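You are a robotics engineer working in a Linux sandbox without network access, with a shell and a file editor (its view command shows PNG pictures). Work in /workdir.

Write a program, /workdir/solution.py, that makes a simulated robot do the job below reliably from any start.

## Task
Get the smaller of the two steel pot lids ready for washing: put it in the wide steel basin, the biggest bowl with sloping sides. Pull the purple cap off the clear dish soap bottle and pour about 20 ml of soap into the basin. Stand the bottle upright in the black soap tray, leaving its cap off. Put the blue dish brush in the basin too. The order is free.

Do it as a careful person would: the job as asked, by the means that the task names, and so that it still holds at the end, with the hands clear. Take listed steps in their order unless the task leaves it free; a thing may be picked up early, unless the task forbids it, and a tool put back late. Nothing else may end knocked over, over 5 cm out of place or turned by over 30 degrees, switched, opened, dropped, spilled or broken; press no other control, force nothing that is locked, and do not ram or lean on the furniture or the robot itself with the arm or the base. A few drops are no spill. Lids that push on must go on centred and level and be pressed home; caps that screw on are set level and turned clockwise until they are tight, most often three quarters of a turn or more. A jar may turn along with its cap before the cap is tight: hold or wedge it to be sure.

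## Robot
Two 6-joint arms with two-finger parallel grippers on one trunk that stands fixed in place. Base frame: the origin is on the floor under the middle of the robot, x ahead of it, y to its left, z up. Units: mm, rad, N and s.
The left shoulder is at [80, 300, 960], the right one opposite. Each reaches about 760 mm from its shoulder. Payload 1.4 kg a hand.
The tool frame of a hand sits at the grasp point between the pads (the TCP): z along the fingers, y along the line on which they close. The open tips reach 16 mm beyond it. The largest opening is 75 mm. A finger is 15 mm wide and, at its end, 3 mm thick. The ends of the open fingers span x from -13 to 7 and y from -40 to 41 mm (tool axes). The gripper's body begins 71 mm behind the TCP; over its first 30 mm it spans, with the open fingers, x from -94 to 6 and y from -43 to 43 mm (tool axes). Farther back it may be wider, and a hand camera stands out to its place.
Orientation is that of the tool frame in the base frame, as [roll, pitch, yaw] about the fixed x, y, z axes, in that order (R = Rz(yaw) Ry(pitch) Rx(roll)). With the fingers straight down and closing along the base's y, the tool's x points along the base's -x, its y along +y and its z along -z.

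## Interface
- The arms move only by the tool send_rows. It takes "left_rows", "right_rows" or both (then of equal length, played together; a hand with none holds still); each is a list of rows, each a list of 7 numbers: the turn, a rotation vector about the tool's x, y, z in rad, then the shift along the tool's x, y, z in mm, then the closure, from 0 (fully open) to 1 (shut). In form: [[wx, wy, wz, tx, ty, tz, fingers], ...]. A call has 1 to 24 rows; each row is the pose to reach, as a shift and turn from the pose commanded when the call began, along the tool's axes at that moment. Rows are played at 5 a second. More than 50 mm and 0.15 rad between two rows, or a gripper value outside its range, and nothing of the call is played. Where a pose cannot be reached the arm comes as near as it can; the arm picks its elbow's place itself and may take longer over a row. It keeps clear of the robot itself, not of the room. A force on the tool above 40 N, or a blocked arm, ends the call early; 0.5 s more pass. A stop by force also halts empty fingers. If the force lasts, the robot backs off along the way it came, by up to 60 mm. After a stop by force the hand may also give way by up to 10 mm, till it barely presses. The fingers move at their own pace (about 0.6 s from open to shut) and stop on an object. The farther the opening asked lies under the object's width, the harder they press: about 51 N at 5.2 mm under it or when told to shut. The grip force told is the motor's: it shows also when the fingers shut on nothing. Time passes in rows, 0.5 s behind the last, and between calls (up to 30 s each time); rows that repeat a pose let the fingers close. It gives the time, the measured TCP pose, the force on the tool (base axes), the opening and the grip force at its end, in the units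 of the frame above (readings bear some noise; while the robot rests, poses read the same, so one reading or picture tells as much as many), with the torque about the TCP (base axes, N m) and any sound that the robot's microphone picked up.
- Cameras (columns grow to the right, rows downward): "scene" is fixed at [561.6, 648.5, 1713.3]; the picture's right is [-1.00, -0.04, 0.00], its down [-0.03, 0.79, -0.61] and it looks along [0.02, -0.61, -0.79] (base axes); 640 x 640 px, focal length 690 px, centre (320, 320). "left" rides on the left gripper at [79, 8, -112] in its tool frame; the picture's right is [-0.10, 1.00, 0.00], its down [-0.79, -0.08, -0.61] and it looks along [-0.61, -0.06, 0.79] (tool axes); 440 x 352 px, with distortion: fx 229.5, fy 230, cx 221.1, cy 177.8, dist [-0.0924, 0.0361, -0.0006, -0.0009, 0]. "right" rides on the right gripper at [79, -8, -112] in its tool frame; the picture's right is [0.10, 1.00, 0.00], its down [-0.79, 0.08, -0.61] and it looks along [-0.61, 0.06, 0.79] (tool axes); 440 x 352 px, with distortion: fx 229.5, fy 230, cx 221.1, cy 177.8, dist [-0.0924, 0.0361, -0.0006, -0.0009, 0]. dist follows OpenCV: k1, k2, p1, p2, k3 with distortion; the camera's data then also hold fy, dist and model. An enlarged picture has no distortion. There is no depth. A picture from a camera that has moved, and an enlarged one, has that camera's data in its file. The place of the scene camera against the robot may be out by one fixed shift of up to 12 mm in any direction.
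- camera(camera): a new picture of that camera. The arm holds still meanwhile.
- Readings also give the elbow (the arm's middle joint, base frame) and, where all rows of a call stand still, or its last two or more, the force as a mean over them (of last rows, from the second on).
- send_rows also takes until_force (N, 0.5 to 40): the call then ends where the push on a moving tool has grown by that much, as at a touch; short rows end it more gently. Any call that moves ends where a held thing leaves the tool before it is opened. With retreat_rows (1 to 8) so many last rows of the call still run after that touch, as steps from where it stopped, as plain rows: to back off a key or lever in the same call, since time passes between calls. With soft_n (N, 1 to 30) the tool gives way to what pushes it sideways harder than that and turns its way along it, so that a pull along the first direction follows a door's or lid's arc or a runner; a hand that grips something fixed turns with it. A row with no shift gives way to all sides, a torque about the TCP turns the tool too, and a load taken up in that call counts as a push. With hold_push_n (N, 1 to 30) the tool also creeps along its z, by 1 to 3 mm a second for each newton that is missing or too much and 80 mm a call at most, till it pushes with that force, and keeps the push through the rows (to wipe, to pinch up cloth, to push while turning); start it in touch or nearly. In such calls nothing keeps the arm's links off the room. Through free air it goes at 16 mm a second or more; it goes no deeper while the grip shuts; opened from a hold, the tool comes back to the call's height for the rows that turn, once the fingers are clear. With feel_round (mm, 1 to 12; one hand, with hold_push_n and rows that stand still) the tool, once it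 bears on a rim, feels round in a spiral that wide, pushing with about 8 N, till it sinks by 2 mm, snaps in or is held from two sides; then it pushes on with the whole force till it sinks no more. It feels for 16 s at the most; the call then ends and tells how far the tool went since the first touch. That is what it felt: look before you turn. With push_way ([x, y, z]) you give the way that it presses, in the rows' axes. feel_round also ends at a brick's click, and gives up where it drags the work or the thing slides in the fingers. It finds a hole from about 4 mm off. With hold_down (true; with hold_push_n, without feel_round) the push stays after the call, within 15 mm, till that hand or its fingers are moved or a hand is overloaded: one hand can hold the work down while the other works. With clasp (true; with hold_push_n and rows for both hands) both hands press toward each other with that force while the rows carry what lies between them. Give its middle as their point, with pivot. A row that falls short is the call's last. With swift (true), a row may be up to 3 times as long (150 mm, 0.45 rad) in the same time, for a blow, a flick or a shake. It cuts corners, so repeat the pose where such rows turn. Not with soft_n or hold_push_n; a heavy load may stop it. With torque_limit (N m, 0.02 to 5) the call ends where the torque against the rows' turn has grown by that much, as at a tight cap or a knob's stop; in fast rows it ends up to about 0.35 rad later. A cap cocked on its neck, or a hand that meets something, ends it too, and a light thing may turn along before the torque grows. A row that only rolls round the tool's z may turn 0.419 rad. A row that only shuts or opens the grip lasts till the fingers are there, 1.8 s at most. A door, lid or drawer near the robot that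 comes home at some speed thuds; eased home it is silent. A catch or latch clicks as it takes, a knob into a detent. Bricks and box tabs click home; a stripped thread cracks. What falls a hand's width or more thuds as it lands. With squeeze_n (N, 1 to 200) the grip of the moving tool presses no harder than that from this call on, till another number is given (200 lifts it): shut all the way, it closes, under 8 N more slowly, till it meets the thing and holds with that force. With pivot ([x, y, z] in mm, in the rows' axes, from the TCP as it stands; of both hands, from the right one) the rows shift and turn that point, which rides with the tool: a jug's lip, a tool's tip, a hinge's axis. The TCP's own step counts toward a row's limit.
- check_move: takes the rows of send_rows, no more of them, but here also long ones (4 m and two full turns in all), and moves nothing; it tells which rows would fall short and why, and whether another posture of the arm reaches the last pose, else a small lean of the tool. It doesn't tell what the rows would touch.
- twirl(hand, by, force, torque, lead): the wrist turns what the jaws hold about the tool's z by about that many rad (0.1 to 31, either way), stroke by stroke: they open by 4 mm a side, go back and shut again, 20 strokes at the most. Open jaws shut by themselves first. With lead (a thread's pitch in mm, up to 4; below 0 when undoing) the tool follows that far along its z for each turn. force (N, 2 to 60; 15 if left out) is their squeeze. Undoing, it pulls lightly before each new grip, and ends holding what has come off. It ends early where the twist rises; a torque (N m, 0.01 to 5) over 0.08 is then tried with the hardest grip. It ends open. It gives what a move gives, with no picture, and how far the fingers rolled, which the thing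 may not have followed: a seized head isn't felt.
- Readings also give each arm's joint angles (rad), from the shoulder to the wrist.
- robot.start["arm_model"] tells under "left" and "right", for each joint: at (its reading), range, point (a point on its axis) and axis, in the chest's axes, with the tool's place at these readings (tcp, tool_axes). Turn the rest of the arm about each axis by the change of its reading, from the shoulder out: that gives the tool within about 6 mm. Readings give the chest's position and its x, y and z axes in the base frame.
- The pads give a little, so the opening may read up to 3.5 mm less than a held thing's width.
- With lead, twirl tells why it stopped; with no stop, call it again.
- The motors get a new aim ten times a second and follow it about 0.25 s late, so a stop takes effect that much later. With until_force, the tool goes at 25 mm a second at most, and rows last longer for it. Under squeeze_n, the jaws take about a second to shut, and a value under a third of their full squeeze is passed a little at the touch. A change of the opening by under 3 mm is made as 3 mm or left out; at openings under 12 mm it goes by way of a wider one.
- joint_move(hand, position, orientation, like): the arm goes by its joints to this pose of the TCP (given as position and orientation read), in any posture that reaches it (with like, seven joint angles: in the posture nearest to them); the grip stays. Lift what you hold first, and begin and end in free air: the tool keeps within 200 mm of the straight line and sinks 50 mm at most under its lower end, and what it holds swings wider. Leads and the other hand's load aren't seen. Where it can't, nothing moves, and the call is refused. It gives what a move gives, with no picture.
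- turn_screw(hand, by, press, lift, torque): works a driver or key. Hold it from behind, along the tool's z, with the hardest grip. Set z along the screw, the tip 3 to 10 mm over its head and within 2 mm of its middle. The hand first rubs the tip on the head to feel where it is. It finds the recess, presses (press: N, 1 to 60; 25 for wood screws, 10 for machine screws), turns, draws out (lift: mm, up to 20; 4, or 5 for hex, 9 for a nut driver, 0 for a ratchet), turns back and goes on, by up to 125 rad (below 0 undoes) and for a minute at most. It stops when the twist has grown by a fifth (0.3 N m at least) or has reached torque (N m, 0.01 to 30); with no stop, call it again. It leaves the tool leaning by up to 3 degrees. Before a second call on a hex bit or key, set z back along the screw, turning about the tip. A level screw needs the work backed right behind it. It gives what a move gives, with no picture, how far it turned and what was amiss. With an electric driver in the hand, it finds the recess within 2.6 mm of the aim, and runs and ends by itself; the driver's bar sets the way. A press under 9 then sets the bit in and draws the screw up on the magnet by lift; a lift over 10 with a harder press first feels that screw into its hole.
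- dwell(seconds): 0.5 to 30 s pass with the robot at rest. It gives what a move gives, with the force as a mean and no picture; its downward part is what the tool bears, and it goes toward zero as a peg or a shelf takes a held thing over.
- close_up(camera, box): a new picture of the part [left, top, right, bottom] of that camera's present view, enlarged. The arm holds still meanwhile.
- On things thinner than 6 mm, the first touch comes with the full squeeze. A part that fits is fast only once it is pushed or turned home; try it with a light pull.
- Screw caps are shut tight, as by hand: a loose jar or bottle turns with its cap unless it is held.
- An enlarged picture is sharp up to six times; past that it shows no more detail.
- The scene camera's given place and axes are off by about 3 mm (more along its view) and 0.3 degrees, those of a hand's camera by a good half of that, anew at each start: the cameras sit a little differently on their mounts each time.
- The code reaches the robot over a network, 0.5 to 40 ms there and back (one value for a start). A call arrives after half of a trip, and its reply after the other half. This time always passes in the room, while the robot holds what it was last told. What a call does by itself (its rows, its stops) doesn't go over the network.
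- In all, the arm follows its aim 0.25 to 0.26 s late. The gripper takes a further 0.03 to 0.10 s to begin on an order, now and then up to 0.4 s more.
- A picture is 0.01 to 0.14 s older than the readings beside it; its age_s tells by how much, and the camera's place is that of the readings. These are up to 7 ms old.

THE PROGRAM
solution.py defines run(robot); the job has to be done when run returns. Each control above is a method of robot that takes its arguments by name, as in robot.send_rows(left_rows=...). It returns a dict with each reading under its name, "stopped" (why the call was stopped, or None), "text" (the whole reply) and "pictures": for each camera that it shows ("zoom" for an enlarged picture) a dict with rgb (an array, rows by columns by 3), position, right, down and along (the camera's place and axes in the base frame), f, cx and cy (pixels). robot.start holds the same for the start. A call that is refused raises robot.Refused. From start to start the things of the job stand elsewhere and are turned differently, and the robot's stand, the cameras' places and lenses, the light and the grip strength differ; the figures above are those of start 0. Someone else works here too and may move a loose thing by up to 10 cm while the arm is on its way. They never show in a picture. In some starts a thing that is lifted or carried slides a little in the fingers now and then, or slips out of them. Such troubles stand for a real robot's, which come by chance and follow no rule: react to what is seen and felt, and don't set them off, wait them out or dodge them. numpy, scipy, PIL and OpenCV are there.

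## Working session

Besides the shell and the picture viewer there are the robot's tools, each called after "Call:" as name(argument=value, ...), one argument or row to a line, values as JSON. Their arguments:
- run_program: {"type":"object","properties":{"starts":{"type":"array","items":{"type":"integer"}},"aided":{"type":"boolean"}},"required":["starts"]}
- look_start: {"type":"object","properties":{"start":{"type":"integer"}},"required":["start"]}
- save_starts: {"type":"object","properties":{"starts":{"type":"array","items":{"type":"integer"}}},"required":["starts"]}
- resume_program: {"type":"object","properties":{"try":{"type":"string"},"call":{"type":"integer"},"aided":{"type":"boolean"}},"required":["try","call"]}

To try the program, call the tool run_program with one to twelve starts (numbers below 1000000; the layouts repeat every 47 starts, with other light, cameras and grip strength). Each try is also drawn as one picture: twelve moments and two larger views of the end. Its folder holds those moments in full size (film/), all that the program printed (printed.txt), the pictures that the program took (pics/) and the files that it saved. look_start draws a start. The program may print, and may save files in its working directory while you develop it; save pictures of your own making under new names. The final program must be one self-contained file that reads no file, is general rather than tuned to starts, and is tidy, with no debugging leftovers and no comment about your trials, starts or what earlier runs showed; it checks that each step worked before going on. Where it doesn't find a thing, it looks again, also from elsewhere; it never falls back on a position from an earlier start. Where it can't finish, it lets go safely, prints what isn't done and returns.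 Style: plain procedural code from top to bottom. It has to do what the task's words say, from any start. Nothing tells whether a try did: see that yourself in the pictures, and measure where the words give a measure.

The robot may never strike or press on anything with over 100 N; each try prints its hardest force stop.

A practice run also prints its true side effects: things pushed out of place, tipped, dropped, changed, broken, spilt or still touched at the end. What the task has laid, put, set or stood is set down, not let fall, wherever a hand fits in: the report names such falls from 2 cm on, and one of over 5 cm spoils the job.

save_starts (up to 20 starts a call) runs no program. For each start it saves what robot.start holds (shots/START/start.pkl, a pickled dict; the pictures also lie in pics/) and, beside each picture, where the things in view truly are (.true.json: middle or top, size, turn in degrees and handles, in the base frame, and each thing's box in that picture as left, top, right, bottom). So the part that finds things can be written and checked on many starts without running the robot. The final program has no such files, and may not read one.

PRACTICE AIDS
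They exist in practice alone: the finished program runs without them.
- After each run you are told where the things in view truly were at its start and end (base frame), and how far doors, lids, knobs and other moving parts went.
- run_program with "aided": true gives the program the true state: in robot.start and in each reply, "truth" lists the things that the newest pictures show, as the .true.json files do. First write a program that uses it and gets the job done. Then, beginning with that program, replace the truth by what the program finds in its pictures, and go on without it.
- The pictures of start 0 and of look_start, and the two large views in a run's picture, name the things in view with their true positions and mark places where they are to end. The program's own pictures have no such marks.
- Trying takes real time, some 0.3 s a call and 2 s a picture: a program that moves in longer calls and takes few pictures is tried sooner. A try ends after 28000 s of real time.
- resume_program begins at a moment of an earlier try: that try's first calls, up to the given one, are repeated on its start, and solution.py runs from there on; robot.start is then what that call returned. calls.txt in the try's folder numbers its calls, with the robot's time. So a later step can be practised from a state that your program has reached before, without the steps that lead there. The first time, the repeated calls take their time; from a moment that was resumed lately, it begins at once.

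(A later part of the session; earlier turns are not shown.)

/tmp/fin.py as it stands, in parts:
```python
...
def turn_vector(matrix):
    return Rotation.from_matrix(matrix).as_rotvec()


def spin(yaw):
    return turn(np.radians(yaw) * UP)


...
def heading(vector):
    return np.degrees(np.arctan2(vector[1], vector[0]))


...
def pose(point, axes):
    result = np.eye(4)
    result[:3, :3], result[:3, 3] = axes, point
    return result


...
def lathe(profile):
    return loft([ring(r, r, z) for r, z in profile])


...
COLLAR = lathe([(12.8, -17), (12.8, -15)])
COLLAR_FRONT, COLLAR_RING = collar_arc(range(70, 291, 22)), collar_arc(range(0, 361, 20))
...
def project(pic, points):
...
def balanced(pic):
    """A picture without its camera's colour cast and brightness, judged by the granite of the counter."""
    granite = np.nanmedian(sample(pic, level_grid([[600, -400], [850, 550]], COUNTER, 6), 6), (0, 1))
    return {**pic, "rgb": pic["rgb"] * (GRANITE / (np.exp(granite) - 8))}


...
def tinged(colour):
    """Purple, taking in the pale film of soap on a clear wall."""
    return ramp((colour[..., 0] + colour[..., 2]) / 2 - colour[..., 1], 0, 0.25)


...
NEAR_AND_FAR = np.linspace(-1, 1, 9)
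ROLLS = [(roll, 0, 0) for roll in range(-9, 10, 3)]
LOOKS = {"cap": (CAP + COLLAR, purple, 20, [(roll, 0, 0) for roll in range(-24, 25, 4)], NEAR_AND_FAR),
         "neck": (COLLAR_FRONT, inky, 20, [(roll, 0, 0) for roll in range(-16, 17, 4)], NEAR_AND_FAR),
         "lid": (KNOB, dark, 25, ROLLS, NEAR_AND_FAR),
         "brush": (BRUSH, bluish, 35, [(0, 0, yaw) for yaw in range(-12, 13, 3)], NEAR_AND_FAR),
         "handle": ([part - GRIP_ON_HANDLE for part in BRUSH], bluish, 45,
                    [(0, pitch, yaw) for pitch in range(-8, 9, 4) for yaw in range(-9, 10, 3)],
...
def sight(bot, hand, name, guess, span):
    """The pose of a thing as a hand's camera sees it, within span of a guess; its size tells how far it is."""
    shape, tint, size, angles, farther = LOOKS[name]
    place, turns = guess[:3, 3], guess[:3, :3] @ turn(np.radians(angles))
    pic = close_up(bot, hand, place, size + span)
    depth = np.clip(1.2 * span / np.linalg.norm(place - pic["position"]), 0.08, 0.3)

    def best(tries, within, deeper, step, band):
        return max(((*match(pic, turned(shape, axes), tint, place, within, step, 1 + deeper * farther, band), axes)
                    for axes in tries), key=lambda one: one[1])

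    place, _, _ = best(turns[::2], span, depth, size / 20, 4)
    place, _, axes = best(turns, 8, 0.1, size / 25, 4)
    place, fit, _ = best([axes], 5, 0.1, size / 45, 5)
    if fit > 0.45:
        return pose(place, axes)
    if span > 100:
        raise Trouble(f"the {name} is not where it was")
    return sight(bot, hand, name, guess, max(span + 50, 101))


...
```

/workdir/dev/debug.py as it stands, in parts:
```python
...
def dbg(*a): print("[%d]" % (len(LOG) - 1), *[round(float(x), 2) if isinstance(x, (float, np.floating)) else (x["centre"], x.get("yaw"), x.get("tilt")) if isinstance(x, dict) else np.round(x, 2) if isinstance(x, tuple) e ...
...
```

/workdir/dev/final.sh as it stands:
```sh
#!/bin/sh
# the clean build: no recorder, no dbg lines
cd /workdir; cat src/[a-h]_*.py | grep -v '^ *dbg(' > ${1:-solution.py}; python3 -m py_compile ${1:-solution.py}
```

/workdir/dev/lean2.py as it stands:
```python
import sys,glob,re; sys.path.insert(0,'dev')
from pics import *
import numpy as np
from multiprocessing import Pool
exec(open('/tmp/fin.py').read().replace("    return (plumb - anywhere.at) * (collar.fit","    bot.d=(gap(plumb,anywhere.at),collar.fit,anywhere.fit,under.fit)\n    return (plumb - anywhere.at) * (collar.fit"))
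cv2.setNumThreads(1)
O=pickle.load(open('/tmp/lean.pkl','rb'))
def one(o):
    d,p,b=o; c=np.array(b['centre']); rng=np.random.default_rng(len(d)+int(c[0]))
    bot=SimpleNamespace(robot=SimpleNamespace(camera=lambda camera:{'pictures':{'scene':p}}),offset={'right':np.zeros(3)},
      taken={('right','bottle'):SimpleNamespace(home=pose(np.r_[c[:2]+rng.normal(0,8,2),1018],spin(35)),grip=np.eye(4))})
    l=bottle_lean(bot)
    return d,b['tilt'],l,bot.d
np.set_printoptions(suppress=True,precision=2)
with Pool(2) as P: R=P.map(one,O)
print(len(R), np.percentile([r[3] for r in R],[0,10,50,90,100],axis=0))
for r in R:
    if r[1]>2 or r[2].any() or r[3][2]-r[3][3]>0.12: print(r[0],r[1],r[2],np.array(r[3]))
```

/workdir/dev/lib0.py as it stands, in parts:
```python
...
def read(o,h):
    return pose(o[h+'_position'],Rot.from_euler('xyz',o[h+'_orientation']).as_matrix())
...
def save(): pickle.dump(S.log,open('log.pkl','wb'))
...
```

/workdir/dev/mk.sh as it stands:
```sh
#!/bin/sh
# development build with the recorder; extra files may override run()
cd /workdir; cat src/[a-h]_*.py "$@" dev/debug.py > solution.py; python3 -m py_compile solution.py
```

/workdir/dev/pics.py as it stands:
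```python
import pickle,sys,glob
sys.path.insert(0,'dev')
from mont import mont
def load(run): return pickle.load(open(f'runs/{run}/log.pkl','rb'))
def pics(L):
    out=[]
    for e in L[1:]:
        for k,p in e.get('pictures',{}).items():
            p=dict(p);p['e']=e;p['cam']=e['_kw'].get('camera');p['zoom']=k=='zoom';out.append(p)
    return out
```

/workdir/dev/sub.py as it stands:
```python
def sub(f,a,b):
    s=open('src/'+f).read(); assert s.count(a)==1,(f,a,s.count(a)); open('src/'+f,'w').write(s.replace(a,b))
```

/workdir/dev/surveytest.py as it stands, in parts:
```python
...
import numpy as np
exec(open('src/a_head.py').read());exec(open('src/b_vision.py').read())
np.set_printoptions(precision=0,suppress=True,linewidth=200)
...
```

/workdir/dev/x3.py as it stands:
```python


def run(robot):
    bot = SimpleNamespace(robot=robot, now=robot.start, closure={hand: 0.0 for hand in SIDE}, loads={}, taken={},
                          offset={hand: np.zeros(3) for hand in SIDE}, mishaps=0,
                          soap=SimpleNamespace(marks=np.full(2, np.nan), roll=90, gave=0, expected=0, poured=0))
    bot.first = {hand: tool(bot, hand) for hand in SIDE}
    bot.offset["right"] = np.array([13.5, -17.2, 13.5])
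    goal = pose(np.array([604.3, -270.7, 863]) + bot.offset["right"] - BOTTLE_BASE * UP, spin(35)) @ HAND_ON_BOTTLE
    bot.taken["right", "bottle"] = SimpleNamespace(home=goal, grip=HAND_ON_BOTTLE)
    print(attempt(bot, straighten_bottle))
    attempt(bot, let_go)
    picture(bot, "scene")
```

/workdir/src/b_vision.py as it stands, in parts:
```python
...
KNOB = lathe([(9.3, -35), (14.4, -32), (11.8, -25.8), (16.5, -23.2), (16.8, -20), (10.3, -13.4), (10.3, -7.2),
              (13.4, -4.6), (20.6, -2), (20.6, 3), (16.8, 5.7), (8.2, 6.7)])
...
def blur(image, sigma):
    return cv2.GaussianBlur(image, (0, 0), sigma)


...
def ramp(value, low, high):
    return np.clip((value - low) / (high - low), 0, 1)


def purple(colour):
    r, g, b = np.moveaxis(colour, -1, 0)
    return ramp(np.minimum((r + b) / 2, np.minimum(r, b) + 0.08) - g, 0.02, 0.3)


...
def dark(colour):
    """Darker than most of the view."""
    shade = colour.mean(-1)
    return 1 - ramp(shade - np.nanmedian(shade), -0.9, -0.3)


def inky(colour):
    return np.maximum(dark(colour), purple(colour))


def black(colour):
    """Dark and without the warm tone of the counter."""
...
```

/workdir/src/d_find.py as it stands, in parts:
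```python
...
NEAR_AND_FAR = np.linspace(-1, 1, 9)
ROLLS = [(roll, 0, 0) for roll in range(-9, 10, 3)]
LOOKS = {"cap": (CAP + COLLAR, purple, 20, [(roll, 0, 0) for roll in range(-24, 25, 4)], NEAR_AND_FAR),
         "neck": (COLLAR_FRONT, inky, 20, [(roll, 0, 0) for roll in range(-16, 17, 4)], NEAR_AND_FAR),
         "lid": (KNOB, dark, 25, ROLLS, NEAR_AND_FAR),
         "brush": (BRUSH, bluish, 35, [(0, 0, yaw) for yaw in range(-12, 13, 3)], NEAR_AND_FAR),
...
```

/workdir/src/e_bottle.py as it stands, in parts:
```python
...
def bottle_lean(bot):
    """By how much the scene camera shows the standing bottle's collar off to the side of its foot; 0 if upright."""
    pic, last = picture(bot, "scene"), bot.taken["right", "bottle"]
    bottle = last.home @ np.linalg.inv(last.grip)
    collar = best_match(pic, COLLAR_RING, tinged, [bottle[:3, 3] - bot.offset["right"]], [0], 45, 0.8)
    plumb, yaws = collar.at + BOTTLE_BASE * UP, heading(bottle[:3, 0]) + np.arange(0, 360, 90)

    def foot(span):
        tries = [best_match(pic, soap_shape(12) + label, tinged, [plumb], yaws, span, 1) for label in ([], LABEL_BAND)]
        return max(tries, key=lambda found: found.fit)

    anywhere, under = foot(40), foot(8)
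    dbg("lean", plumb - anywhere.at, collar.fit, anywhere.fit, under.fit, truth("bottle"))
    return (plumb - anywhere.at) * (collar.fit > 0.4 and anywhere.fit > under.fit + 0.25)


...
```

```bash
cd /workdir && cat > dev/neck3.py <<'EOF'
import sys,glob,re,pickle; sys.path.insert(0,'dev')
import numpy as np
from multiprocessing import Pool
exec(open('/tmp/fin.py').read())
cv2.setNumThreads(1)
O=[]
for d in sorted(glob.glob('runs/06[0156]_*')+glob.glob('runs/043_start14')+glob.glob('runs/043_start58')):
    L=None
    for l in open(d+'/dbg.txt'):
        if 'sight neck' in l:
            L=L or pickle.load(open(d+'/log.pkl','rb'))
            v=[float(x) for x in re.findall(r'-?\d+\.?\d*',l)]
            n=int(v[0]); g=np.array(v[1:4])-v[4:7]; e=L[n]
            T=pose(e['right_position'],Rotation.from_euler('xyz',e['right_orientation']).as_matrix())
            O.append((d,n,e['pictures']['zoom'],g,heading(T[:3,2])))
def one(a):
    (d,n,pic,g,yaw),angles=a
    global close_up
    close_up=lambda *a:pic
    LOOKS['neck']=(COLLAR_FRONT,inky,20,angles,NEAR_AND_FAR)
    s=sight(None,'right','neck',pose(g,spin(yaw)),35)
    return np.r_[(s[:3,3]-g)@spin(yaw),np.degrees(turn_vector(spin(-yaw)@s[:3,:3]))[:2],s[:3,3]]
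np.set_printoptions(suppress=True,precision=0,linewidth=200)
for name,angles in (('old',ROLLS),('p12',[(r,p,0) for p in (-12,0,12) for r in range(-16,17,4)]),('p6',[(r,p,0) for p in (-12,-6,0,6,12) for r in range(-15,16,5)])):
    with Pool(2) as P: R=np.array(P.map(one,[(o,angles) for o in O]))
    up=np.array(['146' not in o[0] and '043' not in o[0] for o in O])
    print(name,np.percentile(R[up][:,[0,1,4]],[0,10,50,90,100],axis=0).T)
    for o,r in zip(O,R):
        if '146' in o[0] or '043' in o[0]: print('   ',o[0],o[1],r)
EOF
time python3 dev/neck3.py
```

```text
old [[-20.  -6.   9.  11.  26.]
 [-22. -13.  -0.   4.  12.]
 [ -0.  -0.   0.   0.   0.]]
    runs/043_start14 86 [  22.   12.    2.   -6.   -0.  623.  -48. 1030.]
    runs/043_start14 89 [  -6.   -1.   -3.   -3.    0.  616.  -52. 1027.]
    runs/043_start14 91 [  -6.   -3.    1.   -3.    0.  614.  -53. 1029.]
    runs/043_start14 116 [  17.    6.    7.   -6.   -0.  572. -273. 1025.]
    runs/043_start14 118 [  -2.    3.    0.   -6.   -0.  563. -275. 1023.]
    runs/043_start58 84 [  16.    3.   -0.    0.    0.  728. -112. 1013.]
    runs/043_start58 86 [ -12.    0.   -3.    3.   -0.  714. -110. 1009.]
    runs/043_start58 90 [   0.    1.    1.    3.   -0.  713. -109. 1010.]
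    runs/043_start58 120 [  28.  -15.   -4.    3.    0.  654. -344. 1012.]
    runs/043_start58 122 [  -6.    5.   -1.    3.    0.  642. -347. 1010.]
    runs/043_start58 124 [ -10.   -1.   -1.    3.   -0.  640. -349. 1011.]
    runs/065_start146 114 [ -11.   21.   -9.   -9.   -0.  600. -277. 1019.]
    runs/066_start146 5 [  45.   23.    2.   -9.    0.  642. -243. 1033.]
    runs/066_start146 7 [ -46.   -8.   -9.   -9.   -0.  611. -262. 1025.]
    runs/066_start146 9 [ -11.  -10.   -1.   -9.   -0.  616. -261. 1027.]
    runs/066_start146 12 [ -26.   -4.  -11.   -9.    0.  599. -273. 1018.]
    runs/066_start146 15 [ -25.  -11.   -9.   -9.    0.  592. -281. 1015.]
    runs/066_start146 17 [  14.   -1.    6.   -9.    0.  605. -272. 1022.]
p12 [[  6.  18.  28.  39.  51.]
 [-24. -15.   1.   7.  15.]
 [-12. -12. -12. -12. -12.]]
    runs/043_start14 86 [  22.   11.    2.   -4.   -0.  623.  -49. 1030.]
    runs/043_start14 89 [  -7.   -1.   -3.   -4.   -0.  615.  -51. 1027.]
    runs/043_start14 91 [   5.   -3.    9.   -0.  -12.  625.  -52. 1037.]
    runs/043_start14 116 [  67.    9.   23.   -8.  -12.  612. -241. 1041.]
    runs/043_start14 118 [  35.   14.   18.  -12.  -12.  589. -246. 1040.]
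    runs/043_start58 84 [  16.    3.   -0.    0.    0.  728. -112. 1013.]
    runs/043_start58 86 [ -12.    1.   -3.    0.    0.  714. -109. 1009.]
    runs/043_start58 90 [   1.    3.    2.    0.    0.  714. -108. 1010.]
    runs/043_start58 120 [  28.  -15.   -4.    4.   -0.  655. -345. 1012.]
    runs/043_start58 122 [  -7.    4.   -1.    4.    0.  641. -348. 1010.]
    runs/043_start58 124 [  25.    2.   19.   -4.  -12.  667. -325. 1031.]
    runs/065_start146 114 [  30.   30.   10.  -12.  -12.  628. -246. 1038.]
    runs/066_start146 5 [  91.   30.   14.  -12.  -12.  676. -212. 1046.]
    runs/066_start146 7 [   4.   12.    4.  -16.  -12.  644. -219. 1039.]
    runs/066_start146 9 [   1.   -4.    5.  -12.  -12.  623. -251. 1033.]
    runs/066_start146 12 [  14.   11.    9.  -16.  -12.  626. -239. 1038.]
    runs/066_start146 15 [  12.    2.    9.  -12.  -12.  617. -252. 1033.]
    runs/066_start146 17 [  42.    9.   21.  -12.  -12.  625. -249. 1037.]
p6 [[-11.  13.  25.  39.  47.]
 [-23. -15.   0.   7.  17.]
 [-12. -12. -12.  -8.  -6.]]
    runs/043_start14 86 [  21.   11.    3.   -5.   -6.  622.  -48. 1031.]
    runs/043_start14 89 [   4.    0.    1.   -5.   -6.  626.  -49. 1031.]
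    runs/043_start14 91 [  13.   -2.   13.   -0.  -12.  633.  -51. 1040.]
    runs/043_start14 116 [  43.   10.   15.  -10.   -6.  592. -255. 1033.]
    runs/043_start14 118 [  22.   11.   12.  -10.  -12.  579. -256. 1035.]
    runs/043_start58 84 [  12.    3.   -1.    0.    0.  724. -112. 1012.]
    runs/043_start58 86 [  -9.    2.    0.    0.   -6.  717. -109. 1012.]
    runs/043_start58 90 [   0.    3.    3.    0.   -6.  713. -108. 1012.]
    runs/043_start58 120 [  29.  -13.   -2.   -0.   -6.  655. -342. 1014.]
    runs/043_start58 122 [  13.    8.    6.   -0.   -6.  655. -333. 1017.]
    runs/043_start58 124 [  17.    3.   15.   -5.  -12.  660. -329. 1027.]
    runs/065_start146 114 [  29.   32.   10.  -15.  -12.  626. -245. 1037.]
    runs/066_start146 5 [  49.   29.    3.  -15.   -6.  642. -236. 1034.]
    runs/066_start146 7 [   9.   13.    6.  -15.  -12.  648. -216. 1040.]
    runs/066_start146 9 [   4.   -6.    6.  -10.  -12.  627. -250. 1035.]
    runs/066_start146 12 [  -2.    4.    3.  -10.  -12.  616. -253. 1032.]
    runs/066_start146 15 [  14.    1.   10.  -10.  -12.  619. -252. 1034.]
    runs/066_start146 17 [  46.   11.   21.  -15.  -12.  626. -245. 1037.]
real	2m39.884s
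user	4m38.109s
sys	0m11.197s
```

```bash
cd /workdir && cat > /tmp/q.py <<'EOF'
src=open('dev/neck3.py').read().split('def one')[0]
exec(src)
from PIL import Image
pickle.dump(O,open('/tmp/neck.pkl','wb'))
ims=[]
for o in O[0:11:2]+O[11:47:6]+O[-6::2]:
    p=o[2]; im=p['rgb']; c=np.log(8+blur(im.astype(np.float32),1)); h=(c[...,0]+c[...,2])/2-c[...,1]
    hh=np.dstack([(ramp(h,-0.2,0.4)*255).astype(np.uint8)]*3)
    ims.append(cv2.resize(np.hstack([im,hh]),None,fx=0.55,fy=0.55,interpolation=cv2.INTER_AREA))
Image.fromarray(np.vstack([np.hstack(ims[i:i+3]) for i in range(0,len(ims)-2,3)])).save('view/a.png')
EOF
python3 /tmp/q.py
```

```text
(no output)
```

View /workdir/view/a.png

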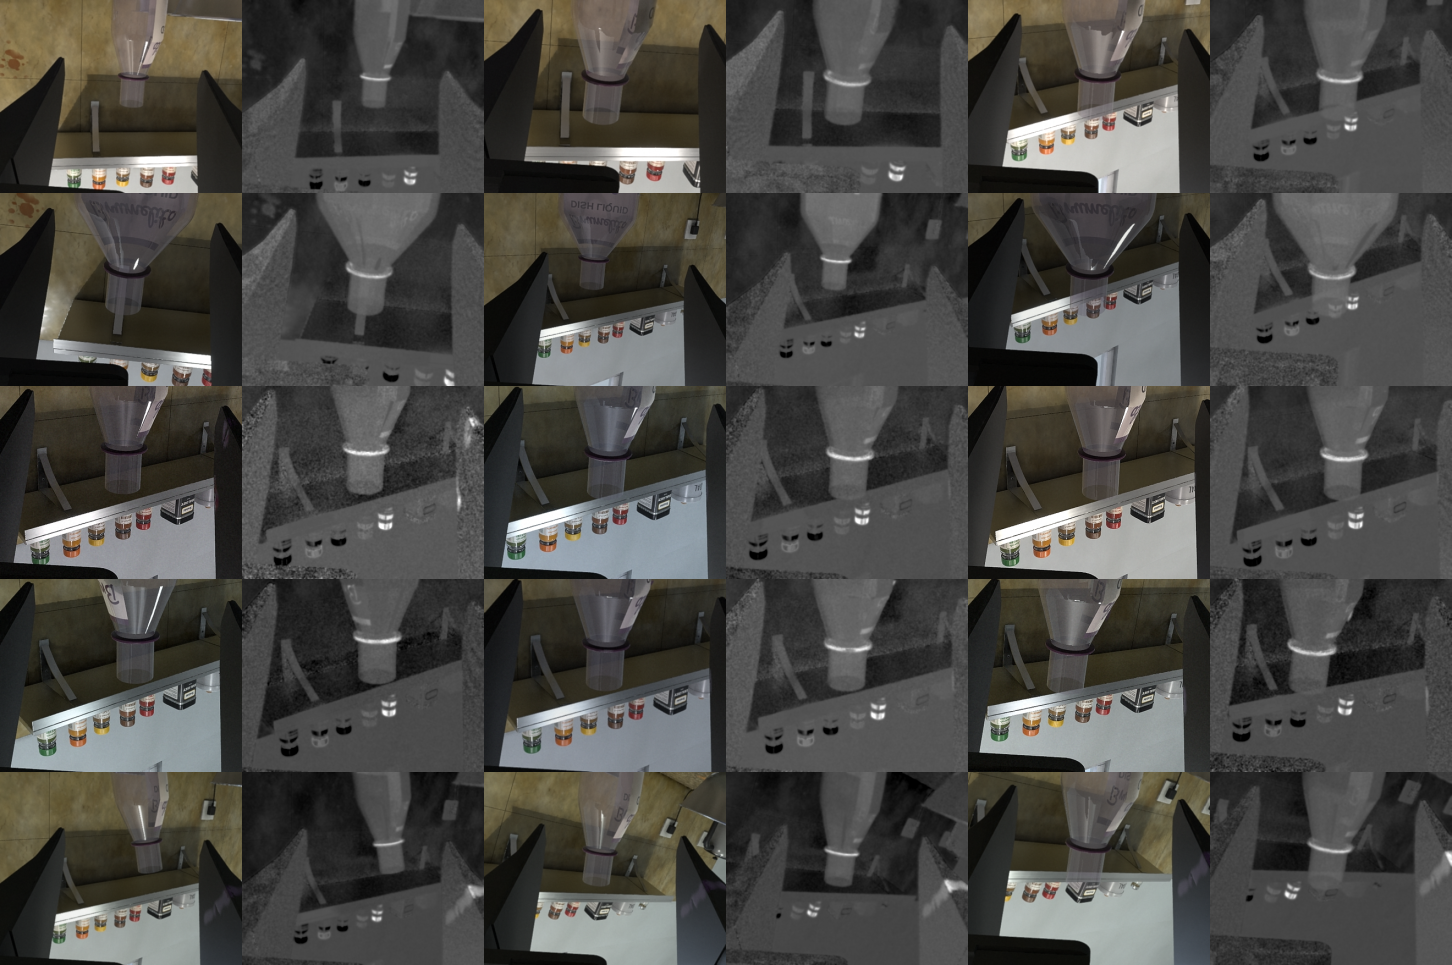

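```bash
cd /workdir && cat > dev/neck4.py <<'EOF'
import sys,glob,re,pickle; sys.path.insert(0,'dev')
import numpy as np
from multiprocessing import Pool
exec(open('/tmp/fin.py').read().replace("    if fit > 0.45:\n        return pose(place, axes)","    global FIT; FIT=fit\n    if fit > 0.3:\n        return pose(place, axes)"))
cv2.setNumThreads(1)
O=pickle.load(open('/tmp/neck.pkl','rb')); O=O[:11]+O[11:46:2]+O[-7:]
def hue(lo,hi): return lambda c: ramp((c[...,0]+c[...,2])/2-c[...,1],lo,hi)
R5=[(r,0,0) for r in range(-16,17,4)]
RP=[(r,p,0) for p in (-10,0,10) for r in range(-16,17,8)]
V={'hue front':(COLLAR_FRONT,hue(-0.1,0.5),R5),'hue ring':(COLLAR_RING,hue(-0.1,0.5),R5),
   'hue front p':(COLLAR_FRONT,hue(-0.1,0.5),RP),
   'tube':(COLLAR+lathe([(10.5,-19),(10.5,8)]),hue(-0.2,0.25),R5)}
def one(a):
    (d,n,pic,g,yaw),k=a
    global close_up
    close_up=lambda *a:pic
    LOOKS['neck']=(V[k][0],V[k][1],20,V[k][2],NEAR_AND_FAR)
    try: s=sight(None,'right','neck',pose(g,spin(yaw)),35)
    except Trouble: return np.full(9,np.nan)
    return np.r_[(s[:3,3]-g)@spin(yaw),np.degrees(turn_vector(spin(-yaw)@s[:3,:3]))[:2],s[:3,3],100*FIT]
np.set_printoptions(suppress=True,precision=0,linewidth=200)
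for name in V:
    with Pool(2) as P: R=np.array(P.map(one,[(o,name) for o in O]))
    up=np.array(['146' not in o[0] and '043' not in o[0] for o in O])
    print(name,np.nanpercentile(R[up][:,[0,4,8]],[0,10,50,90,100],axis=0).T.tolist().__repr__()[:0],np.nanpercentile(R[up][:,[0,4,8]],[0,10,50,90,100],axis=0).T)
    for o,r in zip(O,R):
        if '146' in o[0] or '043_start58' in o[0]: print('   ',o[0][5:],o[1],r)
EOF
time python3 dev/neck4.py
```

```text
hue front  [[-28. -20.  -0.   6.  15.]
 [ -0.  -0.   0.   0.   0.]
 [ 73.  78.  81.  84.  85.]]
    043_start58 84 [  13.    3.   -1.    0.    0.  726. -112. 1012.   87.]
    043_start58 86 [  -9.    0.   -1.    4.    0.  717. -111. 1011.   82.]
    043_start58 90 [   1.    1.    2.    4.   -0.  714. -109. 1011.   81.]
    043_start58 120 [  15.  -14.   -6.    4.   -0.  644. -351. 1010.   88.]
    043_start58 122 [  -3.    5.    0.    4.    0.  644. -345. 1011.   85.]
    043_start58 124 [ -12.    1.   -1.    0.    0.  638. -348. 1011.   82.]
    065_start146 114 [   6.   25.   -2.  -12.   -0.  611. -264. 1026.   81.]
    066_start146 5 [  22.   23.   -4.  -12.    0.  623. -256. 1028.   83.]
    066_start146 7 [ -38.   -5.   -7.  -12.    0.  616. -255. 1027.   77.]
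    066_start146 9 [  -6.   -8.    0.  -12.    0.  619. -257. 1029.   77.]
    066_start146 12 [ -11.    1.   -4.  -12.   -0.  610. -261. 1025.   78.]
    066_start146 15 [   4.   -2.    3.  -12.    0.  612. -260. 1027.   75.]
    066_start146 17 [  25.    3.   11.  -12.   -0.  612. -263. 1027.   79.]
hue ring  [[-28. -27.   1.   8.  11.]
 [ -0.  -0.   0.   0.   0.]
 [ 54.  58.  63.  65.  66.]]
    043_start58 84 [   7.    3.   -2.    0.    0.  720. -111. 1011.   68.]
    043_start58 86 [ -12.   -0.   -3.    4.    0.  714. -111. 1010.   63.]
    043_start58 90 [   4.    1.    3.    4.   -0.  717. -110. 1012.   63.]
    043_start58 120 [  10.  -14.   -7.    4.   -0.  640. -353. 1009.   65.]
    043_start58 122 [  -8.    4.   -1.    4.    0.  641. -348. 1010.   64.]
    043_start58 124 [ -13.    1.   -2.    0.    0.  637. -349. 1011.   63.]
    065_start146 114 [   8.   25.   -1.  -12.   -0.  613. -262. 1027.   63.]
    066_start146 5 [  13.   22.   -6.  -12.    0.  616. -262. 1025.   62.]
    066_start146 7 [ -39.   -5.   -7.  -12.    0.  616. -255. 1027.   59.]
    066_start146 9 [  -8.   -8.   -0.  -12.    0.  617. -258. 1028.   61.]
    066_start146 12 [  -7.    2.   -2.  -12.   -0.  613. -258. 1027.   61.]
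    066_start146 15 [   3.   -3.    3.  -12.    0.  612. -260. 1027.   59.]
    066_start146 17 [  26.    3.   11.  -12.   -0.  613. -262. 1027.   61.]
hue front p  [[-26.   2.   8.  38.  62.]
 [-10. -10. -10. -10.   0.]
 [ 79.  85.  89.  91.  91.]]
    043_start58 84 [  12.    3.   -1.    0.    0.  724. -111. 1012.   87.]
    043_start58 86 [ -10.    2.   -2.    0.    0.  716. -109. 1011.   82.]
    043_start58 90 [  15.    3.   11.    0.  -10.  728. -108. 1020.   84.]
    043_start58 120 [  15.  -12.   -6.    0.    0.  643. -349. 1010.   88.]
    043_start58 122 [   3.    7.    2.    0.    0.  648. -340. 1013.   85.]
    043_start58 124 [ -13.    1.   -2.    0.    0.  637. -349. 1011.   82.]
    065_start146 114 [  29.   33.    9.  -16.  -10.  626. -244. 1037.   88.]
    066_start146 5 [  87.   35.   12.  -16.  -10.  669. -209. 1043.   92.]
    066_start146 7 [  36.   23.   12.  -16.  -10.  667. -194. 1047.   89.]
    066_start146 9 [  15.   -7.   10.   -8.  -10.  636. -246. 1038.   88.]
    066_start146 12 [   3.    8.    4.  -16.  -10.  618. -247. 1033.   86.]
    066_start146 15 [   2.   -3.    5.   -8.  -10.  611. -262. 1029.   85.]
    066_start146 17 [  33.    4.   17.   -8.  -10.  619. -258. 1033.   85.]
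tube  [[-39. -16.  -2.  21.  96.]
 [ -0.  -0.   0.   0.   0.]
 [ 33.  40.  50.  57.  61.]]
    043_start58 84 [   4.    2.   -3.    0.    0.  716. -112. 1010.   54.]
    043_start58 86 [ -11.    1.   -2.    0.    0.  715. -110. 1010.   61.]
    043_start58 90 [   2.    2.    3.    0.    0.  715. -108. 1012.   59.]
    043_start58 120 [   6.  -13.   -8.    0.    0.  635. -355. 1008.   52.]
    043_start58 122 [ -13.    4.   -2.    4.    0.  636. -351. 1009.   59.]
    043_start58 124 [ -47.    2.  -40.    4.   -0.  609. -369.  973.   46.]
    065_start146 114 [ -39.   13.  -42.  -16.    0.  581. -300.  986.   44.]
    066_start146 5 [  -0.   22.   -8.  -12.    0.  605. -270. 1023.   54.]
    066_start146 7 [ -52.   -7.  -10.  -12.    0.  605. -264. 1025.   53.]
    066_start146 9 [ -24.  -11.   -4.  -12.    0.  605. -268. 1025.   54.]
    066_start146 12 [ -44.  -11.  -40.  -16.    0.  588. -288.  990.   43.]
    066_start146 15 [  -4.   -4.    1.  -12.    0.  606. -265. 1025.   46.]
    066_start146 17 [ -22.  -11.  -30.  -16.   -0.  580. -299.  986.   44.]
real	1m7.121s
user	2m1.043s
sys	0m0.347s
```

```bash
cd /workdir && sed -i "s/^V=.*/V={'a':(COLLAR_FRONT,hue(0,0.25),R5),'b':(COLLAR_FRONT,hue(0,0.4),R5),'c':(COLLAR_FRONT,hue(-0.1,0.5),R5),'d':(COLLAR_FRONT,hue(0.05,0.5),R5)}/; /^   'hue front p'/d; /^   'tube'/d" dev/neck4.py && sed -i "s/if '146' in o\[0\] or '043_start58' in o\[0\]/if '066' in o[0] or abs(r[0])>14/" dev/neck4.py && python3 dev/neck4.py; sed -i 's/ramp((colour\[..., 0\] + colour\[..., 2\]) \/ 2 - colour\[..., 1\], 0, 0.25)/ramp((colour[..., 0] + colour[..., 2]) \/ 2 - colour[..., 1], 0, 0.4)/' /tmp/fin.py; python3 dev/lean2.py
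```

```text
a  [[-22. -20.   3.  10.  12.]
 [ -0.  -0.   0.   0.   0.]
 [ 78.  80.  84.  86.  88.]]
    043_start14 86 [  27.   11.    3.   -4.   -0.  628.  -48. 1032.   84.]
    043_start14 116 [  17.    7.    7.   -8.    0.  572. -272. 1025.   87.]
    043_start58 84 [  26.    1.    3.    4.    0.  738. -114. 1016.   89.]
    043_start58 120 [  26.  -15.   -4.    4.   -0.  653. -346. 1012.   90.]
    060_start118 122 [ -22.    3.   -8.   -8.    0.  594. -299. 1026.   80.]
    061_start129 103 [ -21.  -12.  -15.   -4.   -0.  660. -312. 1004.   84.]
    065_start140 122 [ -17.    6.  -12.   -8.    0.  547. -283. 1016.   80.]
    065_start149 120 [ -19.   -5.   -9.   -4.    0.  613. -285. 1005.   80.]
    066_start146 5 [  23.   24.   -4.  -12.    0.  623. -256. 1028.   83.]
    066_start146 7 [ -31.   -2.   -5.  -12.    0.  622. -249. 1029.   77.]
    066_start146 9 [   1.   -6.    3.  -12.    0.  624. -252. 1031.   78.]
    066_start146 12 [   4.    5.    3.  -12.   -0.  621. -250. 1032.   76.]
    066_start146 15 [   7.   -1.    4.  -12.    0.  615. -257. 1029.   76.]
    066_start146 17 [  33.    5.   14.  -12.   -0.  618. -257. 1030.   78.]
b  [[-21. -17.   5.  13.  17.]
 [ -0.  -0.   0.   0.   0.]
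 [ 74.  77.  80.  82.  84.]]
    043_start14 86 [  27.   11.    3.   -4.   -0.  628.  -48. 1032.   82.]
    043_start14 116 [  18.    7.    7.   -8.    0.  573. -271. 1025.   84.]
    043_start58 84 [  27.    3.    3.    0.    0.  739. -112. 1016.   85.]
    043_start58 120 [  27.  -15.   -4.    4.   -0.  654. -345. 1012.   88.]
    060_start118 122 [ -21.    3.   -7.   -8.    0.  595. -298. 1026.   77.]
    061_start129 103 [ -21.  -11.  -15.   -4.   -0.  660. -312. 1005.   78.]
    065_start140 122 [ -16.    6.  -12.   -8.    0.  548. -282. 1017.   77.]
    065_start148 135 [  15.    5.   -0.   -4.    0.  616. -227. 1039.   80.]
    065_start149 120 [  17.   -9.    6.    4.   -0.  645. -269. 1021.   77.]
    066_start146 5 [  23.   24.   -4.  -12.    0.  623. -255. 1028.   82.]
    066_start146 7 [ -31.   -2.   -5.  -12.    0.  622. -249. 1029.   76.]
    066_start146 9 [   5.   -5.    4.  -12.    0.  627. -250. 1032.   76.]
    066_start146 12 [   4.    5.    2.  -12.   -0.  620. -250. 1032.   75.]
    066_start146 15 [   8.   -1.    5.  -12.    0.  615. -257. 1029.   75.]
    066_start146 17 [  34.    5.   14.  -12.   -0.  619. -257. 1030.   76.]
c  [[-28. -20.  -0.   6.  15.]
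 [ -0.  -0.   0.   0.   0.]
 [ 73.  78.  81.  84.  85.]]
    043_start14 86 [  15.   10.    0.   -4.   -0.  616.  -50. 1029.   84.]
    043_start58 120 [  15.  -14.   -6.    4.   -0.  644. -351. 1010.   88.]
    060_start118 122 [ -28.    3.  -10.   -8.    0.  589. -302. 1023.   79.]
    061_start129 103 [ -24.  -11.  -16.   -4.   -0.  657. -313. 1003.   79.]
    065_start140 122 [ -19.    6.  -13.   -8.    0.  546. -284. 1016.   79.]
    065_start149 120 [  15.  -11.    6.    8.    0.  645. -272. 1020.   73.]
    066_start146 5 [  22.   23.   -4.  -12.    0.  623. -256. 1028.   83.]
    066_start146 7 [ -38.   -5.   -7.  -12.    0.  616. -255. 1027.   77.]
    066_start146 9 [  -6.   -8.    0.  -12.    0.  619. -257. 1029.   77.]
    066_start146 12 [ -11.    1.   -4.  -12.   -0.  610. -261. 1025.   78.]
    066_start146 15 [   4.   -2.    3.  -12.    0.  612. -260. 1027.   75.]
    066_start146 17 [  25.    3.   11.  -12.   -0.  612. -263. 1027.   79.]
d  [[-14.  -3.  10.  18.  21.]
 [ -0.  -0.   0.   0.   0.]
 [ 70.  72.  76.  79.  81.]]
    043_start14 86 [  31.   11.    4.   -4.   -0.  631.  -47. 1033.   80.]
    043_start14 116 [  25.    8.    9.   -8.    0.  578. -267. 1027.   80.]
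    043_start58 84 [  35.    1.    5.    4.    0.  748. -115. 1018.   84.]
    043_start58 120 [  46.  -13.    1.    0.    0.  669. -333. 1017.   85.]
    061_start127 123 [  16.    8.    3.   -4.    0.  615. -315. 1035.   79.]
    061_start129 103 [ -14.  -11.  -12.   -4.   -0.  665. -308. 1007.   73.]
    061_start132 137 [  21.    3.    5.   -4.   -0.  680. -263. 1033.   78.]
    061_start134 131 [  14.    7.   -4.   -4.    0.  612. -325. 1034.   74.]
    065_start148 135 [  17.    5.    0.   -4.    0.  617. -226. 1040.   78.]
    065_start149 120 [  20.   -9.    8.    4.   -0.  648. -268. 1022.   74.]
    066_start146 5 [  43.   25.    1.  -12.    0.  639. -243. 1032.   78.]
    066_start146 7 [ -26.   -2.   -4.  -12.    0.  625. -246. 1030.   68.]
    066_start146 9 [   5.   -6.    4.  -12.    0.  627. -250. 1032.   71.]
    066_start146 12 [   7.    5.    4.  -12.   -0.  623. -248. 1033.   68.]
    066_start146 15 [   8.   -1.    5.  -12.    0.  616. -257. 1029.   66.]
    066_start146 17 [  34.    5.   14.  -12.   -0.  619. -257. 1030.   70.]
71 [[ 0.57  0.43  0.35  0.31]
 [ 2.13  0.63  0.43  0.41]
 [ 6.68  0.72  0.54  0.54]
 [27.62  0.77  0.61  0.6 ]
 [46.85  0.82  0.69  0.69]]
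045_start21 5 [-0.  0.  0.] [14.65  0.65  0.42  0.42]
061_start138 0 [ 0. -0.  0.] [41.25  0.67  0.63  0.49]
065_start146 14 [-21.08  17.85   0.  ] [27.62  0.59  0.65  0.31]
```

```bash
cd /workdir && cat > /tmp/ed.py <<'EOF'
import sys; sys.path.insert(0,'dev')
from sub import sub
sub('b_vision.py','''def inky(colour):
    return np.maximum(dark(colour), purple(colour))


''','')
sub('d_find.py','COLLAR_FRONT, inky,','COLLAR_FRONT, tinged,')
sub('d_find.py','''ROLLS = [(roll, 0, 0) for roll in range(-9, 10, 3)]
''','')
sub('d_find.py','''(KNOB, dark, 25, ROLLS, NEAR_AND_FAR)''','''(KNOB, dark, 25, [(roll, 0, 0) for roll in range(-9, 10, 3)], NEAR_AND_FAR)''')
EOF
python3 /tmp/ed.py; dev/mk.sh dev/x3.py; dev/final.sh /tmp/fin.py
```

```text
(no output)
```

Call:
resume_program(
  try="065_start146",
  call=116,
  aided=true,
)

```text
start 146: the program ran to its end; ended at 210 s after 8 calls; force stops 0; side effects: none; picture: runs/067_start146/film.png
truly, at the start (base frame, mm): small steel lid middle [729.0, 377.0, 887.0], turned 17.0 degrees; steel basin middle [690.0, 110.0, 905.0], turned -180.0 degrees; dish soap bottle middle [650.0, -70.0, 942.0], turned 180.0 degrees; black soap tray top [670.0, -270.0, 863.0], turned 180.0 degrees; dish brush middle [670.0, -130.0, 880.0], turned -180.0 degrees; soap tray middle [675.0, -269.0, 877.0], turned 180.0 degrees; scouring pad middle [696.0, -279.0, 870.0]; bottle cap middle [650.0, -70.0, 1015.0], turned 180.0 degrees; kitchen scale tare button middle [614.0, 675.0, 879.0], slid to -0.0 (shut 0.0, open 2.0)
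truly, at the end (base frame, mm): small steel lid middle [729.0, 377.0, 887.0], turned 17.0 degrees; steel basin middle [690.0, 110.0, 905.0], turned 180.0 degrees; dish soap bottle middle [617.0, -279.0, 947.0], turned -149.0 degrees; black soap tray top [670.0, -270.0, 863.0], turned -180.0 degrees; dish brush middle [670.0, -130.0, 880.0], turned -180.0 degrees; soap tray middle [675.0, -270.0, 877.0], turned -180.0 degrees; bottle cap middle [627.0, 496.0, 872.0], turned -5.0 degrees; scouring pad middle [696.0, -279.0, 870.0]
truly, parts that move: kitchen scale tare button slides from 0 (shut) to 2 (open) mm: -0 at the start, -0 to -0 on the way, -0 at the end
True
```

```bash
cd /workdir && cat runs/067_start146/dbg.txt
```

```text
[1] lean [-21.3  17.    0. ] 0.6 0.57 0.34 ([617.0, -279.0, 947.0], -149.0, 14)
```

```bash
cd /workdir && grep -n "def tinged" -A3 solution.py; cat > /tmp/q.py <<'EOF'
import pickle,numpy as np,cv2
from PIL import Image
exec(open('/tmp/fin.py').read())
ims=[]
for r in ('066','067'):
    L=pickle.load(open(f'runs/{r}_start146/log.pkl','rb'))
    p=L[1]['pictures']['scene']; b=balanced(p); print(p['rgb'].mean((0,1)),b['rgb'].mean((0,1)))
    c=project(p,[620,-270,930]).astype(int); s=np.s_[c[1]-60:c[1]+60,c[0]-70:c[0]+70]
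    h=tinged(np.log(8+blur(b['rgb'].astype(np.float32),0.7)))
    ims.append(cv2.resize(np.hstack([p['rgb'][s],np.dstack([(255*h[s]).astype(np.uint8)]*3)]),None,fx=3.5,fy=3.5))
Image.fromarray(np.vstack(ims)).save('view/a.png')
EOF
python3 /tmp/q.py
```

```text
230:def tinged(colour):
231-    """Purple, taking in the pale film of soap on a clear wall."""
232-    return ramp((colour[..., 0] + colour[..., 2]) / 2 - colour[..., 1], 0, 0.25)
233-
[73.09404785 71.17213623 65.75536621] [64.6751762  65.72988465 63.26693839]
[73.16424561 71.24320801 65.8963916 ] [64.80990231 65.71224388 63.53520627]
```

View /workdir/view/a.png

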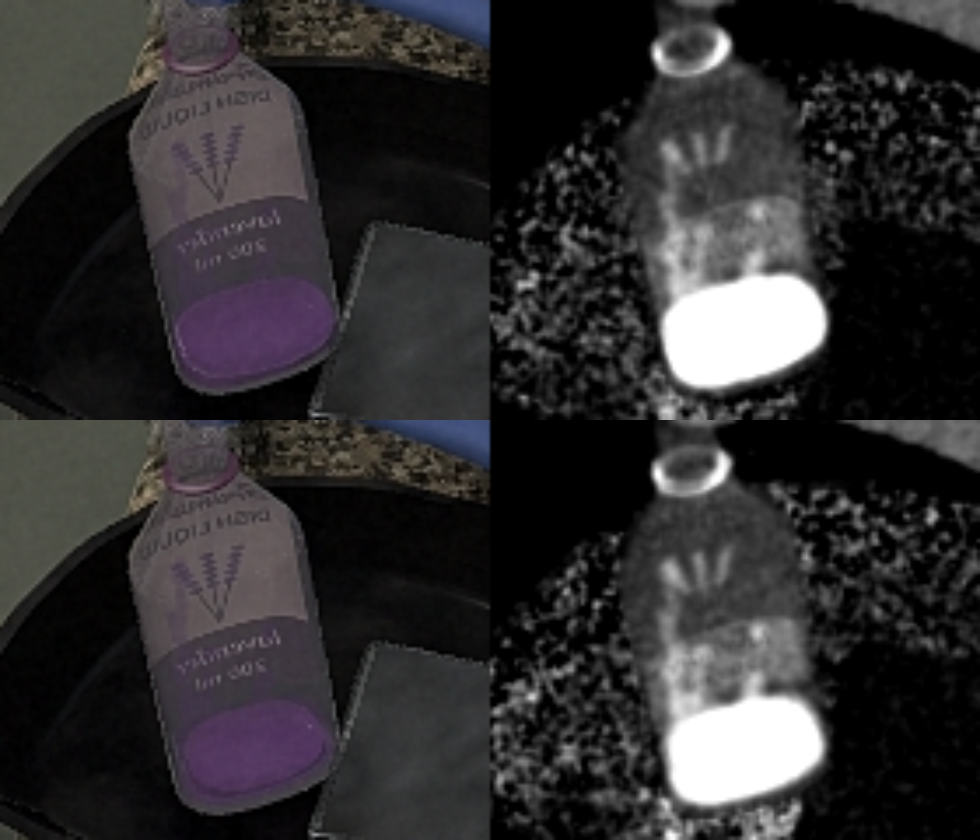

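```bash
cd /workdir && sed -i 's/anywhere.fit > under.fit + 0.25/anywhere.fit > under.fit + 0.18/' src/e_bottle.py && dev/mk.sh dev/x3.py
```

```text
(no output)
```

Call:
resume_program(
  try="065_start146",
  call=116,
  aided=true,
)

```text
start 146: the program ran to its end; ended at 257 s after 42 calls; force stops 0; side effects: none; picture: runs/068_start146/film.png
truly, at the start (base frame, mm): small steel lid middle [729.0, 377.0, 887.0], turned 17.0 degrees; steel basin middle [690.0, 110.0, 905.0], turned -180.0 degrees; dish soap bottle middle [650.0, -70.0, 942.0], turned 180.0 degrees; black soap tray top [670.0, -270.0, 863.0], turned 180.0 degrees; dish brush middle [670.0, -130.0, 880.0], turned -180.0 degrees; soap tray middle [675.0, -269.0, 877.0], turned 180.0 degrees; scouring pad middle [696.0, -279.0, 870.0]; bottle cap middle [650.0, -70.0, 1015.0], turned 180.0 degrees; kitchen scale tare button middle [614.0, 675.0, 879.0], slid to -0.0 (shut 0.0, open 2.0)
truly, at the end (base frame, mm): small steel lid middle [729.0, 377.0, 887.0], turned 17.0 degrees; steel basin middle [690.0, 110.0, 905.0], turned 180.0 degrees; dish soap bottle middle [598.0, -306.0, 945.0], turned -144.0 degrees; black soap tray top [670.0, -270.0, 863.0], turned -180.0 degrees; dish brush middle [670.0, -130.0, 880.0], turned -180.0 degrees; soap tray middle [675.0, -269.0, 877.0], turned -180.0 degrees; bottle cap middle [627.0, 496.0, 872.0], turned -5.0 degrees; scouring pad middle [696.0, -279.0, 870.0]
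truly, parts that move: kitchen scale tare button slides from 0 (shut) to 2 (open) mm: -0 at the start, -0 to -0 on the way, -0 at the end; top drawer slides from 0 (shut) to 515 (open) mm: -0 at the start, -0 to -0 on the way, -0 at the end
Mishap: the bottle was leaning
True
```

```bash
cd /workdir && cat runs/068_start146/dbg.txt
```

```text
[1] lean [-21.3  17.    0. ] 0.6 0.57 0.34 ([617.0, -279.0, 947.0], -149.0, 14)
[2] find basin [686. 122. 951.] 0 0.73
[5] sight neck [ 637.4 -244.2 1031.9] [19.6 43.7  0.4] [-12.  -0.  -0.] 0.83
[7] sight neck [ 624.1 -247.7 1028.8] [-13.3  -3.6  -3. ] [-12.  -0.  -0.] 0.8
[10] sight neck [ 623.4 -247.5 1033.3] [-0.7  0.2  4.5] [-12.  -0.  -0.] 0.81
[13] grasp bottle 38.6
[17] find tray [ 602.3 -278.4  863. ] 2.0 0.69
[19] tray again [-0.5  0.3  0. ] 0.0 0.65
[27] lower 30.15 [ 0.   7.3  7.3  4.5 -0.3  0.2]
[29] down bottle ([586.0, -304.0, 947.0], -143.0, 9)
[32] sight neck [ 603.4 -305.1 1025.7] [  6.3 -18.5 -11.8] [4. 0. 0.] 0.83
[34] TROUBLE straighten_bottle the bottle was leaning
[35] lean [-0.8 -1.2  0. ] 0.75 0.64 0.64 ([598.0, -306.0, 945.0], -144.0, 0)
```

```bash
cd /workdir && cp -r src src_old8 && dev/mk.sh
```

```text
(no output)
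```

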